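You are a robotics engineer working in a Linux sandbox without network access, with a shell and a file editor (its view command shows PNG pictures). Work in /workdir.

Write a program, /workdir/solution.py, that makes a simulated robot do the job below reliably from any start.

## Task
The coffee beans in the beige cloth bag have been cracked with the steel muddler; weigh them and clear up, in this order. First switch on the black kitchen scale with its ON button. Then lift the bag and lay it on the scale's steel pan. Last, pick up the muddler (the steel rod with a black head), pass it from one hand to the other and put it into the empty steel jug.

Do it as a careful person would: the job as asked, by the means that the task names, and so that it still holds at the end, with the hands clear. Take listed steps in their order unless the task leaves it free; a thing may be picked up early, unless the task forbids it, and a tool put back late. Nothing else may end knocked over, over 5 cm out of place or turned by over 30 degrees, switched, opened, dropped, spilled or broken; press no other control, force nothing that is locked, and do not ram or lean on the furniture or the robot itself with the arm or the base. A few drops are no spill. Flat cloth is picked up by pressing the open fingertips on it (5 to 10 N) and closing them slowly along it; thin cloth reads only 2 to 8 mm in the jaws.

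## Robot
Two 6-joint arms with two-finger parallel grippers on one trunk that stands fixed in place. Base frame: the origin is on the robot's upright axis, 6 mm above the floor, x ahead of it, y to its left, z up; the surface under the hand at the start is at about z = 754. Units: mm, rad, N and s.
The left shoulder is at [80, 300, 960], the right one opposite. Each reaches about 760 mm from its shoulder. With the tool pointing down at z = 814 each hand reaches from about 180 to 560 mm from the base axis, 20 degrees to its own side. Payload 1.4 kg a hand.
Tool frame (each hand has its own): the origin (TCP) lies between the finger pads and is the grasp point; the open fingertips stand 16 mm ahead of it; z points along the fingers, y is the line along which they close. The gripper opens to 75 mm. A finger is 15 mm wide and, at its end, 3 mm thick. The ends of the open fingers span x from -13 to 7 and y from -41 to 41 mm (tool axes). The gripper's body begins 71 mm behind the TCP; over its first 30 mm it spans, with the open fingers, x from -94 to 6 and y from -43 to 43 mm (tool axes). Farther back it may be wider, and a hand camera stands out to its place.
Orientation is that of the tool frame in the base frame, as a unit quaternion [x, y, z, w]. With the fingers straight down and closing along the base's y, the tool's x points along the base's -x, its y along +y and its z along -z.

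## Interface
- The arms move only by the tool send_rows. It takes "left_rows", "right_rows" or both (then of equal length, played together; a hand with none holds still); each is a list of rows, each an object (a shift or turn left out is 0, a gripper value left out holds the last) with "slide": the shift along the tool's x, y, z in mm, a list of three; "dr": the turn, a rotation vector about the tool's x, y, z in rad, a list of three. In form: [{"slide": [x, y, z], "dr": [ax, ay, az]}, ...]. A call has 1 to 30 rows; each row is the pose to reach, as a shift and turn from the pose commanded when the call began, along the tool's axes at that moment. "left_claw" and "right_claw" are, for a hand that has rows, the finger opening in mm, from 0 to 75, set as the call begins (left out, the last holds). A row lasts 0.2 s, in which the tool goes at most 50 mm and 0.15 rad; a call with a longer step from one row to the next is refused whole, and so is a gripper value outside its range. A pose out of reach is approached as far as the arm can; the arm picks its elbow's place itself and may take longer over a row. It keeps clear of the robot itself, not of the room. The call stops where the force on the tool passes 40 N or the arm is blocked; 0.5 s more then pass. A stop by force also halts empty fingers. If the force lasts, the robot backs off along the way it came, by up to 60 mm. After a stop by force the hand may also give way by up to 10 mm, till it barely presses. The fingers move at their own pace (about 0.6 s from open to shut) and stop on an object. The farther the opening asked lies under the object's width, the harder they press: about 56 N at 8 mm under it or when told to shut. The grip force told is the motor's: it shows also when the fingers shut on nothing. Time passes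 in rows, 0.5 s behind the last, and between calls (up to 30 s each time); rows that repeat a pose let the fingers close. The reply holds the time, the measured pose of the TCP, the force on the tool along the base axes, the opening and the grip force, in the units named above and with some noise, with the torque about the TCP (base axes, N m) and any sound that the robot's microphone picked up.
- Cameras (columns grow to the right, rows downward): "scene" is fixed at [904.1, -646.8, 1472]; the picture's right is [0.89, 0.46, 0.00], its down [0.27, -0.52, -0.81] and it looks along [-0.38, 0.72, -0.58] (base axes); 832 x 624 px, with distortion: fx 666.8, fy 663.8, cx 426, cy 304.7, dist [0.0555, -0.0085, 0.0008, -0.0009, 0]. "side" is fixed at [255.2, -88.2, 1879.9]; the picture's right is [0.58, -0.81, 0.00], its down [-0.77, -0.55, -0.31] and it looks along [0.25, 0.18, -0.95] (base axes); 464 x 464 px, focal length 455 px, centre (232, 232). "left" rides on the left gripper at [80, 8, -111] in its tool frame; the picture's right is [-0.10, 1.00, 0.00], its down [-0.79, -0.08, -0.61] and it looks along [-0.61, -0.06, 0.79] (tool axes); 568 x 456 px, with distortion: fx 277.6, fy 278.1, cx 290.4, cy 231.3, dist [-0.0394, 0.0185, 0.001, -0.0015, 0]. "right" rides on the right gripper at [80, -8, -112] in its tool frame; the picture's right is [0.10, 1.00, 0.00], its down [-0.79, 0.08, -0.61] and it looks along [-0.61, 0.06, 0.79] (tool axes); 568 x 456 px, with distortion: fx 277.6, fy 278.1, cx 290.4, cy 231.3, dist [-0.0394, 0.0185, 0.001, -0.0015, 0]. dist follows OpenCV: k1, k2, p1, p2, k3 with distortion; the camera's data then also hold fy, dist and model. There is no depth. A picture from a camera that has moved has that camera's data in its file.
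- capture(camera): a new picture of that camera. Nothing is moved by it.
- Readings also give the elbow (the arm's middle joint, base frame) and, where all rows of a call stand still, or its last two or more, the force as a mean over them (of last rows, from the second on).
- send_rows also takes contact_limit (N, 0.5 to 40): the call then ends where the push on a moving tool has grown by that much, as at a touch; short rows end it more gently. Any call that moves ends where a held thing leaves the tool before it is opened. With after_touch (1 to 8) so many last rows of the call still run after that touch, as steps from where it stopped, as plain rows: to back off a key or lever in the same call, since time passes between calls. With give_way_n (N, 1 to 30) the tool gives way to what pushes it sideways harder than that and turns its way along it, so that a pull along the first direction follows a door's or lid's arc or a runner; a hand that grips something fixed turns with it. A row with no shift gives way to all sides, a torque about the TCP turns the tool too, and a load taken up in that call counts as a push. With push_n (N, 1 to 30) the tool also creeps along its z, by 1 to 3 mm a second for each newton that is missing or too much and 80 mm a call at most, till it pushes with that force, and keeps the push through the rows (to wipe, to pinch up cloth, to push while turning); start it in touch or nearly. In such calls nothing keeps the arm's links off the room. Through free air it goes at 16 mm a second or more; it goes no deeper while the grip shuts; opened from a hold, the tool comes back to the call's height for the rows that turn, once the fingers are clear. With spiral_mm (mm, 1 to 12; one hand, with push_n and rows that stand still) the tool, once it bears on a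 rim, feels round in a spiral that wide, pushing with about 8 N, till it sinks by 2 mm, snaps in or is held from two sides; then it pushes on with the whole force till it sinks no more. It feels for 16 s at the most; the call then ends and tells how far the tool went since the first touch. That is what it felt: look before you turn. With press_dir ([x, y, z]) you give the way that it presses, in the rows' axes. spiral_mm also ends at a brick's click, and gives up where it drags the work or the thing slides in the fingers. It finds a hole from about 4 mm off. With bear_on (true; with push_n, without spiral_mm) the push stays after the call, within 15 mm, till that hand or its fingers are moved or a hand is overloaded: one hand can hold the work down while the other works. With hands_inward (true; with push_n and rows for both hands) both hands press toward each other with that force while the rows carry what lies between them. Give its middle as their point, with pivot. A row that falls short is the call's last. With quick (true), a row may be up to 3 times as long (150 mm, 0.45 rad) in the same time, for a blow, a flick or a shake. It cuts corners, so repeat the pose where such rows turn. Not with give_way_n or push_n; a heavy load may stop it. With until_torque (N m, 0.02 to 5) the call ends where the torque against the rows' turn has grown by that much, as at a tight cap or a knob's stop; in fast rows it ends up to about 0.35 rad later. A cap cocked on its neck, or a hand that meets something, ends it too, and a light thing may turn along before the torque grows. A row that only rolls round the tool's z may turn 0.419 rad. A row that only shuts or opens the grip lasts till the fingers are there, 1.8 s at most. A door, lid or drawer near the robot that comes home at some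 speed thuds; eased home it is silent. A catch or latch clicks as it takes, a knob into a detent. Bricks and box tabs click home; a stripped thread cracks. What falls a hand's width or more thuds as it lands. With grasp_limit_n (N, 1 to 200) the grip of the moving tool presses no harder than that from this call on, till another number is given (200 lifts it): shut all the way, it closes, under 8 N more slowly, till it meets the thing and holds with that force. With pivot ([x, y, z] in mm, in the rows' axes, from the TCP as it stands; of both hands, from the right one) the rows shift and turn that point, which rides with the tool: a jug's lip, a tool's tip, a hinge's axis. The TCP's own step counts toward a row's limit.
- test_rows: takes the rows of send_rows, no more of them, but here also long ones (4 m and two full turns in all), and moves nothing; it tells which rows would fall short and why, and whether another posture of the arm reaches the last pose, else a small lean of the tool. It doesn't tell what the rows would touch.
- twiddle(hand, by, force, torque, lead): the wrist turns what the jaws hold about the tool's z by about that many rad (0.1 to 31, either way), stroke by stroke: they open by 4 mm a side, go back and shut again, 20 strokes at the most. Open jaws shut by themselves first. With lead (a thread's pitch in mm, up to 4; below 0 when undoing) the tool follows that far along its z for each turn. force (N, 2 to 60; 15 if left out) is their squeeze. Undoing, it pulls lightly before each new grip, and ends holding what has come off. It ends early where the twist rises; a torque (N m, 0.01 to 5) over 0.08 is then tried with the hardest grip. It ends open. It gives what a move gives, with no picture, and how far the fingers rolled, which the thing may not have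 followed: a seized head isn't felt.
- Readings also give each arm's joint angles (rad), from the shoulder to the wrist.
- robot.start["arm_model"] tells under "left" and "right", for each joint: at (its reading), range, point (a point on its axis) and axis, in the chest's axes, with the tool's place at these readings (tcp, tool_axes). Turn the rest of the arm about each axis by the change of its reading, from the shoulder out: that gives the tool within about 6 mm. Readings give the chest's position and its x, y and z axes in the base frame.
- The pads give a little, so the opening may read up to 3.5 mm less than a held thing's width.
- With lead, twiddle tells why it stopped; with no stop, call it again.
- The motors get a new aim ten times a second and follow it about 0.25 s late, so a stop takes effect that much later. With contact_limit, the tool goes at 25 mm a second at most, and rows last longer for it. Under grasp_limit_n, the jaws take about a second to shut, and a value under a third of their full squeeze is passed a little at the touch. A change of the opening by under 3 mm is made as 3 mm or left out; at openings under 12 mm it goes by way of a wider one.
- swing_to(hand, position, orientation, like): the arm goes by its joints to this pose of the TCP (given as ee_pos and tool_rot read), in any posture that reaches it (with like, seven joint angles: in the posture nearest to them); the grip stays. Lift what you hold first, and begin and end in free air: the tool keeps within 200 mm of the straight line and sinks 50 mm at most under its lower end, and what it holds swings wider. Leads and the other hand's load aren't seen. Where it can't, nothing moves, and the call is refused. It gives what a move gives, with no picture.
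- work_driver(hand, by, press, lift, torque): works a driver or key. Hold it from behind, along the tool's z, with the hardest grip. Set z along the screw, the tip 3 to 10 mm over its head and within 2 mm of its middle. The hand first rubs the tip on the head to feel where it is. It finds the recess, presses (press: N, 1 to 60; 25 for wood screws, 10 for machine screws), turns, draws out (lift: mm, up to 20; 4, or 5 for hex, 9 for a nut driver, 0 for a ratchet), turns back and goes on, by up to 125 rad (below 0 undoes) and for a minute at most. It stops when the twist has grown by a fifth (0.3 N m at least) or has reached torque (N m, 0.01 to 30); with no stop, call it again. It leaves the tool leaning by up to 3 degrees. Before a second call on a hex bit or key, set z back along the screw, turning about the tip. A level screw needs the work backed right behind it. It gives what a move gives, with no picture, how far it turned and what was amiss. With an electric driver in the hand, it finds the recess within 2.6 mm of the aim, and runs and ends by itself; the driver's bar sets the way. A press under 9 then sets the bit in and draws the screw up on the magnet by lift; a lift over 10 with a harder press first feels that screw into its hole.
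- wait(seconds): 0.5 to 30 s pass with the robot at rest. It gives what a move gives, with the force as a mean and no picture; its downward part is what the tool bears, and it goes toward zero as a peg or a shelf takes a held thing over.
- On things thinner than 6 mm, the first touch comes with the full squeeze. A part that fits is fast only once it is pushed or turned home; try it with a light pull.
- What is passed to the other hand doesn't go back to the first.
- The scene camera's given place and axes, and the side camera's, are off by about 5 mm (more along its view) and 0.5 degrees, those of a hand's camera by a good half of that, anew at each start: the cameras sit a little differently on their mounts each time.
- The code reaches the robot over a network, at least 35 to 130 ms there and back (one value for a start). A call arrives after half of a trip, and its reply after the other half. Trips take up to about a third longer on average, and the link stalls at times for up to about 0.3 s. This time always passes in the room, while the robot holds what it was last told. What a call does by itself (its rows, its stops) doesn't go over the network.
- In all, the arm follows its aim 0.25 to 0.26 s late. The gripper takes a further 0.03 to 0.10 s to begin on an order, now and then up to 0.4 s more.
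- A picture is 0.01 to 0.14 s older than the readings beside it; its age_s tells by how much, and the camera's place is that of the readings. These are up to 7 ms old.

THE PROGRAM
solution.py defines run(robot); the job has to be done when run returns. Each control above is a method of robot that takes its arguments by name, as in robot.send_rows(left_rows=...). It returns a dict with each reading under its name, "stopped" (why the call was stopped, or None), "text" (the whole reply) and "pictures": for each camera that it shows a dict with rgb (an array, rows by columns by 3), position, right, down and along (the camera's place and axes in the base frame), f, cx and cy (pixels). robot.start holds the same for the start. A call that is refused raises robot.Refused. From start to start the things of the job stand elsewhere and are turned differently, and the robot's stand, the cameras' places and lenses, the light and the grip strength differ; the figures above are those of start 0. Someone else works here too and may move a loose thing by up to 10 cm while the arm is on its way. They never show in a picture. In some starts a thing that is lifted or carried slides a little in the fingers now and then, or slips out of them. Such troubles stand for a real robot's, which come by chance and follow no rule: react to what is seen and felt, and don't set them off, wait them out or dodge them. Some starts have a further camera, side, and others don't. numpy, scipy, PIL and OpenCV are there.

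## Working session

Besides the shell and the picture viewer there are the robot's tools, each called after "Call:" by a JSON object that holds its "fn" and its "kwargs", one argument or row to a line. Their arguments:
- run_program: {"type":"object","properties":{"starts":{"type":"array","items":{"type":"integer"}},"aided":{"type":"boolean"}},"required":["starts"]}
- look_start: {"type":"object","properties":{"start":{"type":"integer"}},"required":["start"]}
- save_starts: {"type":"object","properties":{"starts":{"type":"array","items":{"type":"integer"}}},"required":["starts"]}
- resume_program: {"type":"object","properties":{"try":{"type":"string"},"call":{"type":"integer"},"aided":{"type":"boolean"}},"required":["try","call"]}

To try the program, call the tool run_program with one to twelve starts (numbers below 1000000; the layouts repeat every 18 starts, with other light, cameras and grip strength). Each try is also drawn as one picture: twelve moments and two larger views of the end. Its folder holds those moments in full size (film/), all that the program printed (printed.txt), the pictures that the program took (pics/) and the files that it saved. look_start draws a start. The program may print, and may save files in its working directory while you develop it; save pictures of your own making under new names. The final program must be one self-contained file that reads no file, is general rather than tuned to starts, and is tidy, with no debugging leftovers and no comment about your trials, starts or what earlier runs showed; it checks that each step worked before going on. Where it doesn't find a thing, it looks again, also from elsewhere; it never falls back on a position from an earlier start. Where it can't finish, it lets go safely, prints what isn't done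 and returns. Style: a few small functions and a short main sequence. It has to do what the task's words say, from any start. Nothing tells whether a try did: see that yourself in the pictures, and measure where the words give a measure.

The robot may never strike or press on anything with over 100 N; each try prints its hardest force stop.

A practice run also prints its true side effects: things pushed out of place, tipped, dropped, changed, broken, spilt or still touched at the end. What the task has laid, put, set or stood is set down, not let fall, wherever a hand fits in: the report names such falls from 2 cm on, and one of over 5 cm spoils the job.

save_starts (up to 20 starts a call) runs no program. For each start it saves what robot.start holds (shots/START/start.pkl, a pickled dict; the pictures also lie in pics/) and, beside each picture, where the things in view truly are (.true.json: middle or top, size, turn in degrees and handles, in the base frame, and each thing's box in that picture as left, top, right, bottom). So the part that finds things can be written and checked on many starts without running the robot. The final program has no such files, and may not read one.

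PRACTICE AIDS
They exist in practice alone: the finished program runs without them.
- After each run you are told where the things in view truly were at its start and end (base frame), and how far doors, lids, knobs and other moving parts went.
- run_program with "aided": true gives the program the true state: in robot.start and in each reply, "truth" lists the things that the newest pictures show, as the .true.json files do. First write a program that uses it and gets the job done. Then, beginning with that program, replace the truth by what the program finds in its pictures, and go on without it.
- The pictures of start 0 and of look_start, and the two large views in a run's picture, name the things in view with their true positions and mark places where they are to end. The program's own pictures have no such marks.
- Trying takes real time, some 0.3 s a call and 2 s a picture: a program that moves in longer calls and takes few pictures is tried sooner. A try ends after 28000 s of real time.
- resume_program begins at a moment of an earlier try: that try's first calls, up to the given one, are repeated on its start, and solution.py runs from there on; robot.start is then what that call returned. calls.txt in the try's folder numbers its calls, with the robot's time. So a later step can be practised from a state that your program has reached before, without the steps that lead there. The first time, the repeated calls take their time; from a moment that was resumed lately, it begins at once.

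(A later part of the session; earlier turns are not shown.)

View /workdir/out/z.png

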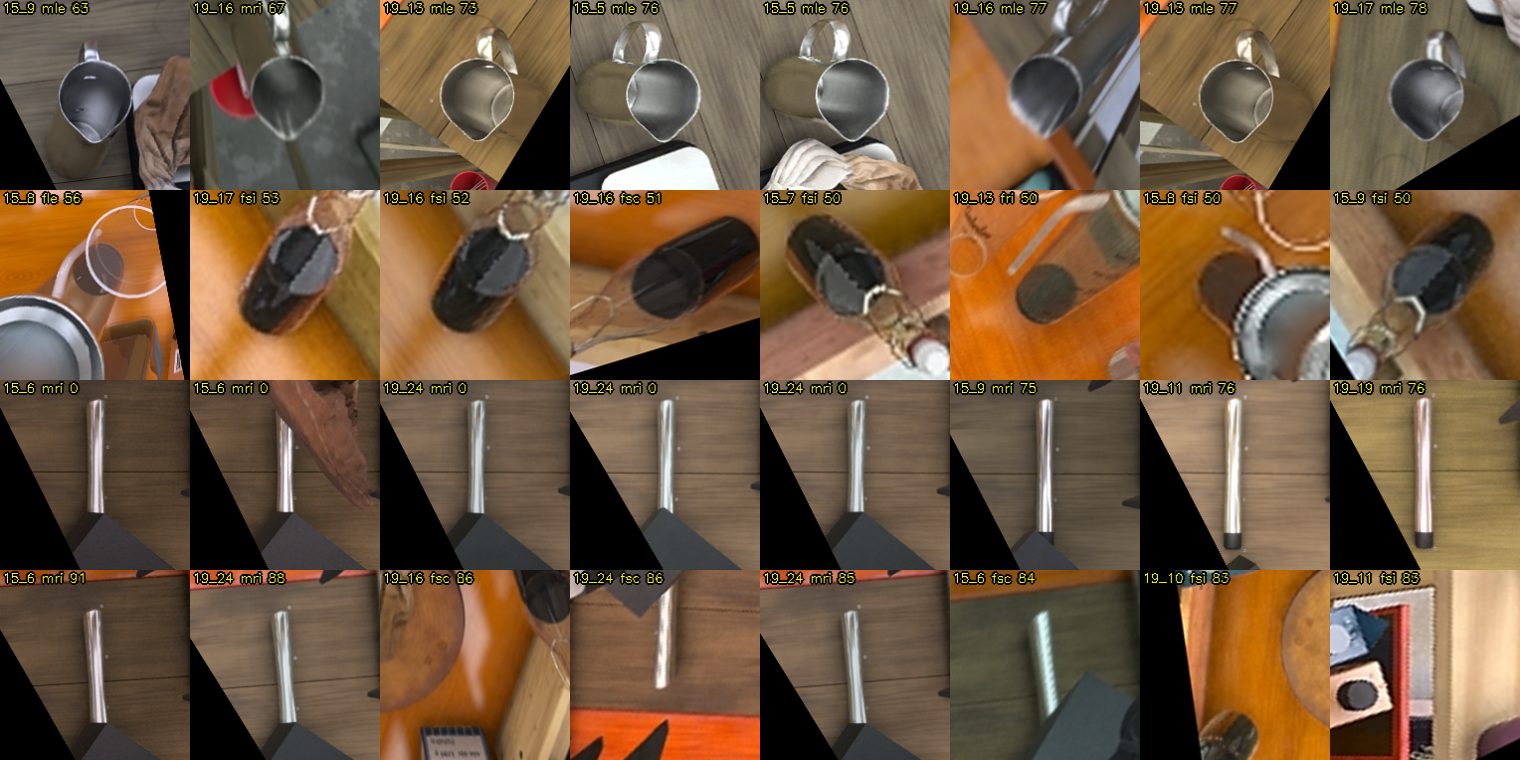

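```bash
cd /workdir; ls dev; wc -l dev/p*.py; cat dev/mk.sh dev/devtail.py dev/ed.py
```

```text
bagev.py
bagv.py
calls.py
crops.py
devtail.py
e1.py
e2.py
e3.py
e4.py
e5.py
ed.py
ev.py
ev2.py
fric.py
geo.py
ident.py
ident2.py
ident3.py
ident4.py
ident5.py
ident6.py
ident7.py
inhand.py
kin.py
lab.py
lay.py
mk.sh
mkdata.py
mock.py
montage.py
off.py
old
ov1.py
ov2.py
p1_kin.py
p2_rig.py
p3_fit.py
p4_find.py
p5_plan.py
p6_look.py
p7_steps.py
refit.py
rel.py
scalefit.py
sh.py
sh2.py
sheet.py
stiff.py
t1.py
t2.py
t3.py
t4.py
t5.py
t6.py
tr.py
x0.py
x1.py
x2.py
x3.py
x4.py
x5.py
x6.py
x7.py
x8.py
x8a.py
xr.py
zoom.py
  133 dev/p1_kin.py
  180 dev/p2_rig.py
  100 dev/p3_fit.py
  106 dev/p4_find.py
  133 dev/p5_plan.py
   79 dev/p6_look.py
  265 dev/p7_steps.py
  996 total
#!/bin/bash
# usage: mk.sh [exp.py]  -> solution.py (development build: parts + experiment + logging)
cd /workdir/dev
cat p[0-9]_*.py "$@" devtail.py > ../solution.py
python3 -m py_compile ../solution.py


# ---- development only
import pickle as _pickle, traceback as _tb
_notes = open('notes.txt', 'w'); _records = []; _spy = []
def note(*a):
    print(len(_spy[0].log) - 1, *[np.round(x, 2).tolist() if isinstance(x, (np.ndarray, float, np.floating)) else x for x in a], file=_notes, flush=True)
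def record(tag, name, view, score, pose):
    rig = view.rig
    _records.append(dict(tag=tag, name=name, cam=view.name, picture=view.picture, frame=view.frame(), mask=np.packbits(np.isnan(view.image[..., 0])), score=score, pose=np.array(pose), table=rig.table,
                         truth={k: dict(v) for k, v in _spy[0].truth.items()}, call=len(_spy[0].log) - 1, found={k: v.copy() for k, v in rig.found.items()},
                         tools={n: a.tool() for n, a in rig.arms.items()}, held={n: a.held for n, a in rig.arms.items()}, errors=rig.errors.copy()))
    if score: note(tag, name, view.name, float(score), np.array(pose))
class Spy:
    def __init__(s, robot): s.r = robot; s.start = robot.start; s.Refused = robot.Refused; s.log = [('start', {}, robot.start)]; s.truth = {}; s.see(robot.start)
    def see(s, d):
        for t in d.get('truth', []) or []: s.truth[t['name']] = dict(t, call=len(s.log) - 1)
    def __getattr__(s, n):
        def f(**k):
            d = getattr(s.r, n)(**k); s.log.append((n, k, d)); s.see(d); return d
        return f
_run = run
def run(robot):
    spy = Spy(robot); _spy[:] = [spy]
    try: _run(spy)
    except Exception: print(_tb.format_exc()[-500:])
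    finally: _pickle.dump((spy.log, _records), open('log.pkl', 'wb'))
def sub(f,*pairs):
    s=open(f).read()
    for a,b in zip(pairs[::2],pairs[1::2]):
        assert a in s,(f,a[:60]); s=s.replace(a,b)
    open(f,'w').write(s)
def fun(f,name,text):
    """replace a top-level function"""
    import re
    s=open(f).read(); m=re.search(r'^def %s\(.*?(?=\n\n\n|\n?\Z)'%name,s,re.S|re.M); assert m,name
    open(f,'w').write(s[:m.start()]+text.strip('\n')+s[m.end():] if text else s[:m.start()]+s[m.end()+3:])
```

```bash
cd /workdir/dev; cat p1_kin.py p2_rig.py
```

```text
"""Switch the scale on, lay the bag on its pan, pass the muddler over and stand it in the jug."""
import cv2
import numpy as np
from scipy.spatial.transform import Rotation

X, Y, Z = 0, 1, 2

# The arms. Joints: swing, shoulder, elbow, wrist pitch, wrist yaw, roll.
SIDES = {"left": 1, "right": -1}
UPPER_ARM, FOREARM, WRIST, HAND, CRANK = 264.0, 252.3, 74.0, 166.3, 43.7
JOINT_LOW = np.array([-2.4, -1.4, 0.15, -1.15, -1.4, -1.95])
JOINT_HIGH = np.array([2.4, 1.95, 2.7, 1.65, 1.4, 1.95])
HOME = np.array([0, 0.466, 1.388, 1.284, 0, 0])
STIFFNESS = np.array([80, 80, 80, 10, 10, 10])  # N m / rad
FRICTION = np.array([3, 9, 6.5, 5.5, 7.5, 5.5]) / 1000  # rad that a joint trails its command
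GIVE = np.array([0, 2.7, 0, 8, 11, 0]) / 1000  # rad / N m
PLAY = np.array([0, 0, 0, 2, 2, 0]) / 1000  # rad
PARK = np.array([0.5, -0.3, 1.76, 1.44, 0, 0])  # the left arm's; the right one's is its mirror image
FINGERTIP = np.array([5.0, 0, 16])
FINGER = ((0, 2, 9, 6), (-8, 4, -12, 12), (-15, 8, -42, 19), (-48, 8, -48, 17))  # balls: x, outward, z, radius
BODY = np.array([  # the hand as balls: tool x, y, z and radius
    [-22, 25, -86, 28], [-22, -25, -86, 28], [-66, 25, -86, 28], [-66, -25, -86, 28],
    [-44, 0, -125, 36], [-44, 0, -166, 42], [80, 0, -111, 18], [35, 0, -135, 12]])

# What the readings hide, as a mean and a spread. Arm: joint zeros, tilt and shift of its foot, camera mount.
ARM_MEAN = np.r_[0, 0, 0.0045, 0, 0, 0, 0, -0.0196, 0, 0, 0, 2, np.zeros(6)]
ARM_SPREAD = np.r_[0.007, 0.005, 0.007, 0.05, 0.035, 0.045, 0.004, 0.005, 0.002, 1, 1.5, 1.5, [2] * 3, [0.0035] * 3]
CAMERA_SPREAD = np.r_[4, 4, 7, [0.007] * 3]
SLOTS = {"left": slice(0, 18), "right": slice(18, 36), "scene": slice(36, 42), "side": slice(42, 48),
         "scale": slice(48, 52), "jitter": slice(52, 58)}
JITTER = np.r_[[0.6] * 3, [0.002] * 3]

WORK_HEIGHT = 758.0  # first guess of the table's height, which the cameras correct
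CRUISE = 170  # height over the table at which the hands travel
PAN_HEIGHT, MUDDLER_LENGTH = 24.0, 210.0


# ---------------------------------------------------------------- geometry

def shift(x=0.0, y=0.0, z=0.0):
    offset = np.stack(np.broadcast_arrays(x, y, z), -1)
    frame = np.tile(np.eye(4), offset.shape[:-1] + (1, 1))
    frame[..., :3, 3] = offset
    return frame


def turn(axis, angle):
    frame, i, j = shift(np.zeros(np.shape(angle))), (axis + 1) % 3, (axis + 2) % 3
    frame[..., i, i] = frame[..., j, j] = np.cos(angle)
    frame[..., j, i], frame[..., i, j] = np.sin(angle), -np.sin(angle)
    return frame


def frame_of(position, rotation):
    frame = shift(*position)
    frame[:3, :3] = rotation
    return frame


def nudge(six):
    """Frame for a shift and a rotation vector."""
    return frame_of(six[:3], cv2.Rodrigues(np.array(six[3:], float))[0])


def place(frame, points):
    """Points (n by 3) of a frame, or of a stack of frames, in the parent frame."""
    return np.asarray(points) @ frame[..., :3, :3].swapaxes(-1, -2) + frame[..., None, :3, 3]


def where(frame):
    return frame[..., :3, 3]


def length(vectors):
    return np.linalg.norm(vectors, axis=-1)


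def unit(vectors):
    return vectors / np.maximum(length(vectors), 1e-9)[..., None]


def grid(*axes):
    """All combinations of the values, as one flat array for each axis."""
    return [values.ravel() for values in np.meshgrid(*axes, indexing="ij")]


def pointing(heading, dip, roll=0.0):
    """Tool orientation with the fingers toward a heading, so far below the horizon."""
    return turn(Z, heading) @ turn(Y, np.pi / 2 + dip) @ turn(Z, roll)


# ---------------------------------------------------------------- arm model

def links(side, joints):
    """Frames of the six joints and of the tool, as the motors tell them."""
    q = np.moveaxis(joints, -1, 0)
    frames = [shift(60, 300 * side, 960) @ turn(Z, q[0])]
    for step in (shift(x=20) @ turn(Y, q[1]), shift(z=UPPER_ARM) @ turn(Y, q[2]),
                 shift(z=FOREARM) @ turn(Y, q[3]), shift(z=WRIST) @ turn(X, q[4]),
                 turn(Z, q[5]), shift(CRANK, 0, HAND)):
        frames.append(frames[-1] @ step)
    return frames


def solve_joints(side, tool):
    """Joint angles for a tool frame; the elbow comes out straight where it is out of reach."""
    wrist = where(tool @ shift(-CRANK, 0, -HAND)) - [60, 300 * side, 960]
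    swing = np.arctan2(wrist[..., Y], wrist[..., X])
    rest = turn(Z, -swing) @ tool
    pitch = np.arctan2(rest[..., X, Z], rest[..., Z, Z]) % (2 * np.pi)
    rest = turn(Y, -pitch) @ rest
    yaw = np.arctan2(-rest[..., Y, Z], rest[..., Z, Z])
    rest = turn(X, -yaw) @ rest
    out = length(wrist[..., :2]) - 20 - WRIST * np.sin(pitch)
    up = wrist[..., Z] - WRIST * np.cos(pitch)
    elbow = np.arccos(np.clip((out**2 + up**2 - UPPER_ARM**2 - FOREARM**2) / (2 * UPPER_ARM * FOREARM), -1, 1))
    shoulder = np.arctan2(out, up) - np.arctan2(FOREARM * np.sin(elbow), UPPER_ARM + FOREARM * np.cos(elbow))
    roll = np.arctan2(rest[..., Y, X], rest[..., X, X])
    return np.stack([swing, shoulder, elbow, pitch - shoulder - elbow, yaw, roll], -1)


def torques(side, joints, force, at=(0, 0, 0)):
    """Joint torques (N m) of a force at a point of the tool."""
    frames = links(side, joints)
    point = where(frames[-1] @ shift(*at))
    return np.stack([(np.cross(point - where(frame), force) * frame[..., :3, axis]).sum(-1)
                     for frame, axis in zip(frames, (Z, Y, Y, Y, X, Z))], -1) / 1000


def sag(side, joints):
    """Give and play of the gears under the hand's weight, which the motors do not see."""
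    load = torques(side, joints, [0, 0, -8.8], at=(-35, 0, -120))
    return load * GIVE + np.tanh(load / 0.1) * PLAY


class Trouble(Exception):
    """A step cannot be done."""


class Arm:
    """One arm: true poses from its readings, and moves in joint space."""

    def __init__(self, rig, name):
        self.rig, self.name, self.side = rig, name, SIDES[name]
        self.command = self.joints()
        self.mount = np.linalg.inv(self.told()) @ camera_frame(rig.reply["pictures"][name])
        self.held, self.load = None, np.zeros((0, 4))

    def read(self, key):
        return self.rig.reply[f"{self.name}_{key}"]

    def told(self):
        return frame_of(self.read("ee_pos"), Rotation.from_quat(self.read("tool_rot")).as_matrix())

    def joints(self):
        return solve_joints(self.side, self.told())

    def bias(self, errors=None):
        """Error of the joint zeros, and the frame that corrects the arm as a whole."""
        errors = (self.rig.errors if errors is None else errors)[SLOTS[self.name]]
        tilt = nudge(np.r_[0, 0, 0, errors[6:9]])
        home, bent = links(self.side, np.array([HOME, HOME + errors[:6] + sag(self.side, HOME)]))[-1]
        return errors[:6], shift(*(where(home) - where(tilt @ bent) + errors[9:12])) @ tilt

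    def frames(self, joints, errors=None):
        zeros, base = self.bias(errors)
        return [base @ frame for frame in links(self.side, joints + zeros + sag(self.side, joints))]

    def tool(self):
        return self.frames(self.joints())[-1]

    def solve(self, tool):
        """Joint readings at which the tool truly has this frame; NaN where it cannot."""
        zeros, base = self.bias()
        joints = solve_joints(self.side, np.linalg.inv(base) @ tool)
        reached = joints[..., 2] > 0.01
        joints = joints - zeros - sag(self.side, joints)
        reached &= ((joints > JOINT_LOW) & (joints < JOINT_HIGH)).all(-1)
        return np.where(reached[..., None], joints, np.nan)

    def balls(self, joints, opening=None):
        """Centres and radii of balls that cover the arm's far half, its hand and its load."""
        frames, half = self.frames(joints), (opening or self.read("finger_gap")) / 2
        fingers = [[x, sign * (half + out), z, radius] for x, out, z, radius in FINGER for sign in (1, -1)]
        parts = np.vstack([fingers, BODY, self.load])
        elbow, wrist = where(frames[2]), where(frames[3])
        forearm = np.stack([elbow + (wrist - elbow) * part for part in (0, 0.33, 0.67, 1)], -2)
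        return np.concatenate([place(frames[-1], parts[:, :3]), forearm], -2), np.r_[parts[:, 3], [42] * 4]

    def send(self, path, claw=None):
        """Command these joint angles, one row each."""
        for first in range(0, len(path), 30):
            part = np.array(path[first:first + 30])
            steps = np.linalg.inv(links(self.side, self.command)[-1]) @ links(self.side, part)[-1]
            rows = [{"slide": where(step).tolist(), "dr": Rotation.from_matrix(step[:3, :3]).as_rotvec().tolist()}
                    for step in steps]
            fingers = {} if claw is None else {f"{self.name}_claw": claw}
            self.rig.reply = self.rig.robot.send_rows(**{f"{self.name}_rows": rows}, **fingers)
            self.command = self.joints() if self.rig.reply["stopped"] else part[-1]
            if self.rig.reply["stopped"] and claw is None:
                raise Trouble(f"the {self.name} arm stopped: {self.rig.reply['stopped']}")

    def follow(self, *goals, pace=1.0):
        """Move the command through joint goals, at a share of the full pace."""
        path = [self.command]
        for goal in goals:
            tools = links(self.side, np.linspace(path[-1], goal, 11))[-1]
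            far = length(np.diff(where(tools), axis=0)).max() / 35
            turned = length(np.diff(tools[:, :3, :3], axis=0).reshape(-1, 9)).max() / 0.16
            path += list(np.linspace(path[-1], goal, int(10 * max(far, turned) / pace) + 2)[1:])
        self.send(path[1:])

    def grip(self, opening):
        self.send([self.command], claw=opening)

    def hold(self, frame, balls):
        """Note that the hand now carries a thing that has this frame and is covered by these balls."""
        self.held = np.linalg.inv(self.tool()) @ frame
        self.load = np.c_[place(self.held, balls[:, :3]), balls[:, 3]]

    def release(self, *openings):
        self.held, self.load = None, np.zeros((0, 4))
        for opening in openings:
            self.grip(opening)

    def settle(self, goal, within=1.5):
        """Work the command until friction and load no longer keep the tool off its goal."""
        for _ in range(6):
            miss, lag = goal - self.joints(), self.command - self.joints()
            if length(where(links(self.side, goal)[-1]) - where(self.told())) < within:
                break
            reverse = (miss * lag < 0) & (np.abs(miss) > 0.002)
            self.follow(self.command + miss + reverse * np.sign(miss) * FRICTION)

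    def leaning(self, joints, force):
        """The command with which the fingertips, held at these joint angles, push with a force."""
        return joints + torques(self.side, joints, force, FINGERTIP) / STIFFNESS


def camera_frame(picture):
    return frame_of(picture["position"], np.column_stack([picture[axis] for axis in ("right", "down", "along")]))


class View:
    """A picture, and the way from the base frame into it."""

    def __init__(self, rig, name, picture):
        self.rig, self.name, self.picture, self.arm = rig, name, picture, rig.arms.get(name)
        self.told = camera_frame(picture)
        self.image = np.log(picture["rgb"].astype(np.float32) + 12)
        if self.arm:
            self.joints = solve_joints(self.arm.side, self.told @ np.linalg.inv(self.arm.mount))
            self.hide_gripper(self.arm.read("finger_gap") / 2)

    def hide_gripper(self, half):
        parts = [[[x, sign * (half + out), z] for x, out, z in
                  ((9, -2, 19), (9, 5, 19), (-14, -2, 0), (-45, -2, -66), (12, -2, -66), (12, 32, -66), (12, 20, -35))]
                 for sign in (1, -1)]
        parts.append([[x, y, z] for y in (-45, 45) for x, z in ((10, -64), (-30, -71), (-94, -110), (0, -125))])
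        mask = np.zeros(self.image.shape[:2], np.uint8)
        for part in parts:
            cv2.fillConvexPoly(mask, cv2.convexHull(self.pixels(part, self.arm.mount).astype(np.int32)), 1)
        self.image[mask > 0] = np.nan

    def frame(self, errors=None):
        errors = self.rig.errors if errors is None else errors
        seat = self.arm.frames(self.joints, errors)[-1] @ self.arm.mount if self.arm else self.told
        return seat @ nudge(errors[SLOTS[self.name]][-6:] + errors[SLOTS["jitter"]])

    def pixels(self, points, frame=None):
        frame, picture = self.frame() if frame is None else frame, self.picture
        x, y, depth = np.moveaxis((np.asarray(points) - where(frame)) @ frame[:3, :3], -1, 0)
        x, y = np.clip([x, y] / np.maximum(depth, 1e-3), -1.6, 1.6)
        k1, k2, p1, p2, k3 = picture.get("dist", np.zeros(5))
        square = np.minimum(x * x + y * y, 2.0)
        radial = 1 + square * (k1 + square * (k2 + square * k3))
        u = x * radial + 2 * p1 * x * y + p2 * (square + 2 * x * x)
        v = y * radial + p1 * (square + 2 * y * y) + 2 * p2 * x * y
        return np.stack([picture["f"] * u + picture["cx"], picture.get("fy", picture["f"]) * v + picture["cy"]], -1)

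    def tone(self, mix, blur):
        """The picture's log colours mixed into one channel, and smoothed."""
        return cv2.GaussianBlur(self.image @ np.float32(mix), (0, 0), blur)


def sample(image, pixels):
    """Values of an image at a 2-D array of pixel positions; NaN outside."""
    return cv2.remap(image, pixels.astype(np.float32), None, cv2.INTER_LINEAR,
                     borderMode=cv2.BORDER_CONSTANT, borderValue=np.nan)


class Rig:
    """The robot with its latest readings, and what has been learnt about it and the room."""

    def __init__(self, robot):
        self.robot, self.reply = robot, robot.start
        self.errors = np.r_[ARM_MEAN, ARM_MEAN, np.zeros(12), 0, 0, WORK_HEIGHT + PAN_HEIGHT, 0, np.zeros(6)]
        self.doubt = np.diag(np.r_[ARM_SPREAD, ARM_SPREAD, CAMERA_SPREAD, CAMERA_SPREAD, 0, 0, 12, 0, JITTER]**2)
        self.arms = {name: Arm(self, name) for name in SIDES}
        self.fixed = [name for name in ("scene", "side") if name in robot.start["pictures"]]
        self.found = {}  # the things' poses: x, y, z of the foot, and heading
        self.explored = np.array([(60, 300 * side, 0, 300) for side in SIDES.values()])  # ground without tall clutter
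        self.presses, self.taker = 0, None

    def look(self, name):
        return View(self, name, self.robot.capture(camera=name)["pictures"][name])

    @property
    def table(self):
        return self.errors[SLOTS["scale"]][Z] - PAN_HEIGHT

    def other(self, arm):
        return next(other for other in self.arms.values() if other is not arm)
```

```bash
cd /workdir/dev; cat p3_fit.py p4_find.py p5_plan.py
```

```text
# ---------------------------------------------------------------- seeing

GREY = (1 / 3, 1 / 3, 1 / 3)


def rim(x, y, z, half_x, half_y, corner, count):
    """Edge marks round a rounded rectangle that is brighter than its surroundings.

    A mark is a point, the way to its bright side and the way along its edge."""
    marks = []
    for quarter, signs in enumerate(((1, 1), (-1, 1), (-1, -1), (1, -1))):
        inner = np.array([half_x - corner, half_y - corner, 0])
        for angle in (quarter + np.array([0.125, 0.375, 0.625, 0.875])) * np.pi / 2 if corner else []:
            out = np.array([np.cos(angle), np.sin(angle), 0])
            marks.append((inner * [*signs, 0] + corner * out, out))
        out = np.round([np.cos(quarter * np.pi / 2), np.sin(quarter * np.pi / 2), 0])
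        for part in (np.arange(count) + 0.5) / max(count, 1) * 2 - 1:
            marks.append((out * [half_x, half_y, 0] + part * inner * np.cross([0, 0, 1], out), out))
    return np.array([(point + [x, y, z], -out, np.cross([0, 0, 1], out)) for point, out in marks])


ON_BUTTON = np.array([-108.2, 48, -4.8])
SCALE_MARKS = np.vstack([rim(0, 0, 0, 74.9, 72.8, 26.5, 8), rim(-108.2, 0, -6, 10.6, 23.6, 0, 4),
                         rim(*ON_BUTTON, 8.6, 8.6, 8.6, 0), rim(*ON_BUTTON * [1, -1, 1], 8.6, 8.6, 8.6, 0)])


def standing(x, y, z, heading):
    return shift(x, y, z) @ turn(Z, heading)


def marks_in_picture(view, marks, camera):
    """Pixels of marks, given the camera's frame among them, and the way across each edge."""
    pixels, bright, along = (view.pixels(marks[:, 0] + step, camera) for step in (0, marks[:, 1], marks[:, 2]))
    across = unit((along - pixels)[:, ::-1] * [1, -1])
    return pixels, across * np.sign((across * (bright - pixels)).sum(1))[:, None]


def fit_edges(view, model, mean, doubt, mix=GREY):
    """Fit a model's edges to a picture, starting from a belief about its parameters.

    model(parameters) gives the edge marks and the camera's frame among them.
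    Returns the new belief and the share of the marks that lie on an edge."""
    values, axes = np.linalg.eigh(doubt)
    root = axes * np.sqrt(np.maximum(values, 0))

    def linear(offset):
        pixels, across = marks_in_picture(view, *model(mean + root @ offset))
        moved = [model(mean + root @ offset + column * 0.01) for column in root.T]
        slopes = [(view.pixels(marks[:, 0], camera) - pixels) / 0.01 for marks, camera in moved]
        return pixels, across, np.array(slopes)

    def steps(image, pixels, across, width):
        return np.nan_to_num(sample(image, pixels + across * width) - sample(image, pixels - across * width))

    random, offset = np.random.default_rng(0), np.zeros(len(mean))
    for spread, blur in ((1.2, 3.0), (0.4, 2.0), (0.15, 1.2)):
        pixels, across, slopes = linear(offset)
        trials = random.normal(size=(8000, len(mean))) * spread * random.uniform(0.2, 1, (8000, 1))
        contrast = steps(view.tone(mix, blur), pixels + np.tensordot(trials, slopes, 1), across, blur)
        offset = offset + trials[np.tanh(contrast / 0.3).sum(1).argmax()]
    image = view.tone(mix, 0.7)
    for reach in (6, 4, 2.5, 2):
        pixels, across, slopes = linear(offset)
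        slopes, search = (slopes * across).sum(-1), np.arange(-reach, reach + 0.1, 0.25)
        contrast = steps(np.exp(image), pixels + search[:, None, None] * across, across, 0.7)
        best = contrast.argmax(0)
        seen = (best > 0) & (best < len(search) - 1) & (contrast.max(0) > 8)
        wanted, miss = search[best] + offset @ slopes, search[best]
        for _ in range(6):
            weight = seen / (1 + (miss / (reach / 5))**2) / 0.6**2
            information = np.eye(len(mean)) + slopes * weight @ slopes.T
            offset = np.linalg.solve(information, slopes * weight @ wanted)
            miss = wanted - offset @ slopes
    share = np.mean(seen & (np.abs(miss) < 1))
    return mean + root @ offset, root @ np.linalg.solve(information, root.T), share, length(offset)


def fit_scale(rig, view):
    """Fit the scale in a picture. That tells where it is, and how the camera and its arm are off."""
    def model(errors):
        return SCALE_MARKS, np.linalg.inv(standing(*errors[SLOTS["scale"]])) @ view.frame(errors)

    errors, doubt, share, surprise = fit_edges(view, model, rig.errors, rig.doubt)
    note('fit', view.name, share, surprise)
    if share < 0.4 or surprise > 6:
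        return False
    jitter = SLOTS["jitter"]
    errors[jitter], doubt[jitter], doubt[:, jitter] = 0, 0, 0
    doubt[jitter, jitter] = np.diag(JITTER**2)
    rig.errors, rig.doubt = errors, doubt
    rig.found["scale"] = errors[SLOTS["scale"]] - [0, 0, PAN_HEIGHT, 0]
    return True


def reset_scale(rig, x, y, heading):
    free = SLOTS["scale"].start + np.array([0, 1, 3])
    rig.errors[free], rig.doubt[free], rig.doubt[:, free] = (x, y, heading), 0, 0
    rig.doubt[free, free] = np.array([15, 15, 0.08])**2


RED, BLUE, COOLNESS, REDNESS = (1, 0, 0), (0, 0, 1), (-1, 0, 1), (1, -1, 0)


def more(step):
    return lambda difference: difference / step


def less(step):
    return more(-step)


def unlike(step):
    return lambda difference: np.abs(difference) / step


def alike(step):
    return lambda difference: 2 - np.abs(difference) / step


def arc(radius, start, end):
    angles = np.radians(np.linspace(start, end, 17))
    return (radius * np.c_[np.cos(angles), np.sin(angles)]).tolist()


# A sketch is a list of strokes: a line seen from above, its height over the thing's foot, the colour mix to
# look at, the offsets to its left to compare with, and how the line should differ from what lies there.
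SKETCHES = {
    "scale": [([(-50, -60), (55, -62), (62, 55), (-50, 60)], 24, BLUE, [-28], more(0.5)),
              ([(-86, -55), (-86, 55)], 18, RED, [-25], less(0.9)),
              ([(-85, -67), (-126, -64), (-126, 64), (-85, 67)], 18, RED, [28], less(0.2)),
              ([(-55, -50), (55, -50), (55, 50), (-55, 50)], 24, BLUE, [70], alike(0.15)),
              ([(-108, -16), (-108, 16)], 18, BLUE, [-20, 20], more(0.25))],
    "muddler": [([(35, 0), (115, 0)], 14, BLUE, [-21, 21], more(0.35)),
                ([(115, 0), (200, 0)], 14, BLUE, [-21, 21], more(0.35)),
                ([(8, 0), (20, 0)], 14, RED, [-21, 21], less(0.25)),
                ([(18, -6), (18, 6)], 20, RED, [-17], less(0.7)),
                ([(9, -6), (9, 6)], 14, RED, [22], less(0.25)),
                ([(198, -4), (198, 4)], 14, BLUE, [-24], more(0.35)),
                ([(10, 26), (190, 26)], 8, GREY, [-52], alike(0.25))],
    "jug": [(arc(26, -160, 160), 111, COOLNESS, [-19], more(0.15)),
            ([(-44, -3)] + arc(35, -135, -15), 111, BLUE, [-5, 4], more(0.22)),
            (arc(35, 15, 135) + [(-44, 3)], 111, BLUE, [-5, 4], more(0.22)),
            ([(44, 0), (58, 0)], 98, BLUE, [-16, 16], more(0.5))],
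    "bag": [([(12, 76), (19, 45), (22, 0), (20, -22), (14, -38)], 17, GREY, [-9, 9], less(0.15)),
            ([(-18, 66), (-30, 45), (-44, 20), (-54, 2)], 15, GREY, [-8, 8], less(0.12)),
            ([(22, 81), (35, 62), (48, 44)], 17, GREY, [-7, 7], less(0.12)),
            ([(-30, 73), (-60, 56), (-75, 15), (-72, -20), (-50, -55), (-15, -68)], 3, GREY, [-8, 8], less(0.08)),
            ([(0, 120), (-25, 132), (-60, 135)], 0, BLUE, [-30, 30], more(0.4))],
}


def pairs(line, offsets):
    """Points along a line, each with a point to its side."""
    line = np.array(line, float)
    way = np.r_[0, np.cumsum(length(np.diff(line, axis=0)))]
    stops = np.linspace(1, way[-1] - 1, int(np.clip(way[-1] / 9, 2, 10)))
    ahead, behind = (np.stack([np.interp(stops + step, way, axis) for axis in line.T], -1) for step in (1, -1))
    points, left = (ahead + behind) / 2, unit(ahead - behind)[:, ::-1] * [-1, 1]
    return np.vstack([np.stack([points, points + offset * left], 1) for offset in offsets])


def likeness(view, sketch, middle, span, step, headings):
    """How well (1 at best) a sketch fits, for each heading and each place of a level grid round a middle."""
    count, faults = 2 * int(span / step) + 1, 0
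    for line, height, mix, offsets, test in sketch:
        points = pairs(line, offsets)
        border = int(length(points).max() / step) + 2
        ticks = (np.arange(count + 2 * border) - border - count // 2) * step
        ground = np.stack(np.meshgrid(ticks, ticks, [0.0], indexing="ij"), -1)[:, :, 0] + middle
        tone = sample(view.tone(mix, 0.5), view.pixels(ground + [0, 0, height]))
        tone = cv2.GaussianBlur(tone, (0, 0), min(np.abs(offsets).min() / 4, 3) / step)
        scores = np.zeros((len(headings), count, count), np.float32)
        for score, heading in zip(scores, headings):
            for (i, j), (k, m) in np.round(points @ turn(Z, heading)[:2, :2].T / step).astype(int) + border:
                difference = tone[i:i + count, j:j + count] - tone[k:k + count, m:m + count]
                score += cv2.patchNaNs(test(difference)).clip(-1, 1)
        faults = faults + (1 - scores / len(points))**2 / len(sketch)
        if 'PARTS' in globals(): PARTS.append(scores / len(points))  # dev
    return 1 - np.sqrt(faults), ground[border:-border, border:-border]


def pinpoint(view, sketch, pose):
    """The score and the middle of the well-fitting poses near a rough one."""
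    headings = pose[3] + np.linspace(-15, 15, 11) / size(sketch)
    scores, places = likeness(view, sketch, pose[:3], 12, 1.5, headings)
    weights = np.exp((scores - scores.max()) / 0.02)
    weights /= weights.sum()
    return scores.max(), np.r_[np.tensordot(weights.sum(0), places, 2), weights.sum((1, 2)) @ headings]


def size(sketch):
    return max(length(np.array(stroke[0])).max() for stroke in sketch)


def spot(view, sketch, middle, span):
    """The few poses (x, y, z, heading) round a middle at which a sketch fits best, with their scores."""
    headings = np.linspace(0, 2 * np.pi, int(size(sketch) / 2), endpoint=False)
    scores, places = likeness(view, sketch, middle, span, 2 + size(sketch) / 65, headings)
    best = []
    for _ in range(3):
        k, i, j = np.unravel_index(scores.argmax(), scores.shape)
        best.append(pinpoint(view, sketch, np.r_[places[i, j], headings[k]]))
        scores[:, length(places - places[i, j]) < 50] = -1
    return sorted(best, key=lambda fit: -fit[0])


# ---------------------------------------------------------------- moving about

POSTS = {  # upright cylinders that cover a thing: x, y, radius, height
    "scale": [(0, 0, 92, 24), (-70, 0, 88, 24)],
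    "jug": [(0, 0, 46, 112), (52, 0, 32, 108)],
    "bag": [(0, 0, 130, -6), (0, 0, 75, 18), (-30, 120, 55, 5)],
    "muddler": [(x, 0, 24, 26) for x in (15, 60, 105, 150, 195)],
}


def posts(name, pose):
    x, y, radius, height = np.transpose(POSTS[name])
    return np.c_[place(standing(*pose), np.c_[x, y, height]), radius]


def gaps(arm, joints, ignore=()):
    """Room (mm) between each ball of the arm and the nearest thing that is known to be there."""
    rig, other = arm.rig, arm.rig.other(arm)
    centres, radii = arm.balls(joints)
    x, y, z = np.moveaxis(centres, -1, 0)
    room = np.minimum(z - rig.table, np.max([x - 182, z - 893, 820 - z, np.abs(y) - 422], 0))
    trunk = [(60, 300, 1020, 60), (60, -300, 1020, 60), (-30, 0, 2000, 45)]
    things = [posts(name, pose) for name, pose in rig.found.items() if name not in ignore]
    for post_x, post_y, top, radius in np.vstack([trunk, *things]):
        room = np.minimum(room, np.maximum(np.hypot(x - post_x, y - post_y) - radius, z - top))
    if "arm" not in ignore:
        for centre, radius in zip(*other.balls(other.command)):
            room = np.minimum(room, length(centres - centre) - radius)
    return room - radii


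def headroom(arm, joints):
    """Height of the arm over the table, less an allowance for tall clutter away from the things that were found."""
    centres, radii = arm.balls(joints)
    away = np.full(centres.shape[:-1], np.inf)
    for x, y, _, radius in arm.rig.explored:
        away = np.minimum(away, np.hypot(centres[..., X] - x, centres[..., Y] - y) - radius)
    return (centres[..., Z] - radii - np.clip(1.2 * (away + radii - 100), 0, 120)).min(-1) - arm.rig.table


def strain(joints):
    """Grows as a posture nears the limits of the joints."""
    return (((2 * joints - JOINT_LOW - JOINT_HIGH) / (JOINT_HIGH - JOINT_LOW))**6).sum(-1)


def weigh_plans(arm, stages, cost, room=25, ignore=(), balls=slice(None)):
    """Joint angles for tool frames (stage by plan), and each plan's cost with its strain and lack of room."""
    joints = arm.solve(np.array(stages))
    possible = np.isfinite(joints).all((0, 2))
    free = gaps(arm, joints[:, possible], ignore)[..., balls].min((0, 2))
    extra = np.full(len(possible), np.inf)
    extra[possible] = np.where(free > 0, 3 * np.maximum(1 - free / room, 0)**2, np.inf)
    extra[possible] += 0.5 * strain(joints[:, possible]).max(0)
    return joints, cost + extra


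def cheapest(joints, cost):
    note('plan', cost.min(), np.argmin(cost), joints[-1, np.argmin(cost)])
    if not np.isfinite(cost.min()):
        raise Trouble("out of reach")
    return joints[:, np.argmin(cost)]


def travel(arm, goal):
    """Go to joint angles by a short way that stays high and clear of things."""
    if np.allclose(arm.command, goal):
        return
    part, random, best = np.linspace(0, 1, 25)[:, None, None], np.random.default_rng(0), np.zeros((2, 1, 6))
    for spread in (0.5, 0.25, 0.1):
        detours = best + random.normal(size=(2, 150, 6)) * np.linspace(0, spread, 150)[:, None]
        ways = arm.command + part * (goal - arm.command) + np.sin(np.pi * part) * detours[0]
        ways += np.sin(2 * np.pi * part) * detours[1] / 3
        free, height = gaps(arm, ways).min(-1), headroom(arm, ways)
        tips = where(links(arm.side, ways)[-1])
        from_end = np.minimum(length(tips - tips[0]), length(tips - tips[-1]))
        tight = (np.minimum(35, free[[0, -1]].min() + 0.2 * from_end) - free).max(0)
        low = (np.minimum(CRUISE, height[[0, -1]].min() + 0.7 * from_end) - height).max(0)
        beyond = ((ways < JOINT_LOW - 0.1) | (ways > JOINT_HIGH + 0.1))[1:].any((0, 2))
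        long = length(np.diff(tips, axis=0)).sum(0) / 8 + 10 * length(np.diff(ways, axis=0)).sum(0)
        choice = np.argmin(4 * tight + low + long + 1000 * beyond)
        best = detours[:, [choice]]
    if tight[choice] > 8 or low[choice] > 25: note('travel', arm.name, tight[choice], low[choice], free[:, choice].min())  # dev
    if len(arm.load): note('carry', tips[:, choice, Z].max() - arm.rig.table)  # dev
    arm.follow(*ways[3::3, choice], pace=0.6 if len(arm.load) else 1.0)


def park(arm):
    travel(arm, PARK * [arm.side, 1, 1, 1, 1, 1])


def descend(arm, stages, force):
    """Go down through the stages with care, and bear on what is at the last with a force."""
    for before, goal in zip(stages, stages[1:-1]):
        arm.follow(arm.command + goal - before, pace=0.3)
        arm.settle(goal)
    arm.follow(arm.command + arm.leaning(stages[-1], [0, 0, -force]) - stages[-2], pace=0.2)


def rise(arm, stages):
    arm.follow(*stages[::-1], pace=0.3)


def bearing(arm, point):
    return np.arctan2(point[Y] - 300 * arm.side, point[X] - 60)


def reach(arm, point):
    return np.hypot(point[Y] - 300 * arm.side, point[X] - 60)


def by_fingertips(frames):
    """Tool frames whose fingertips have their lowest edge where these frames have their origin."""
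    return frames @ shift(0.5 + 6 * np.tanh(frames[..., Z, X] / 0.3), 0, -FINGERTIP[Z])


def outline(name, pose):
    """Points round the top of a thing."""
    return np.array([post[:3] + post[3] * turn(Z, angle)[:3, X] for post in posts(name, pose) for angle in range(6)])


def viewpoints(arm, points, distance=280):
    """Postures from which the hand's camera has some points in view, clear of the fingers, with their costs."""
    aside, dip, roll, far = grid(np.linspace(-0.9, 0.9, 7), np.linspace(0.4, 2, 9), np.linspace(-1.5, 1.5, 7),
                                 np.array([0.85, 1, 1.2, 1.4, 1.7, 2.1, 2.7]))
    target, sight = points.mean(0), where(arm.mount) + (distance * far)[:, None] * [-0.25, 0, 0.97]
    tools = shift(*target) @ pointing(bearing(arm, target) + aside, dip, roll) @ shift(*-sight.T)
    _, down, depth = place(np.linalg.inv(tools @ arm.mount), points).T
    hidden = np.maximum(np.abs(down / depth + 0.46) - 0.3, 0).max(0)
    cost = 0.3 * aside**2 + 0.1 * roll**2 + 1.5 * (dip - 1.6)**2 + 2 * np.abs(far - 1) + 12 * hidden
    joints, cost = weigh_plans(arm, [tools], cost + np.maximum(reach(arm, where(tools).T) - 500, 0) / 40, room=40)
    return joints, np.where(headroom(arm, joints[0]) > 160, cost, np.inf)
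```

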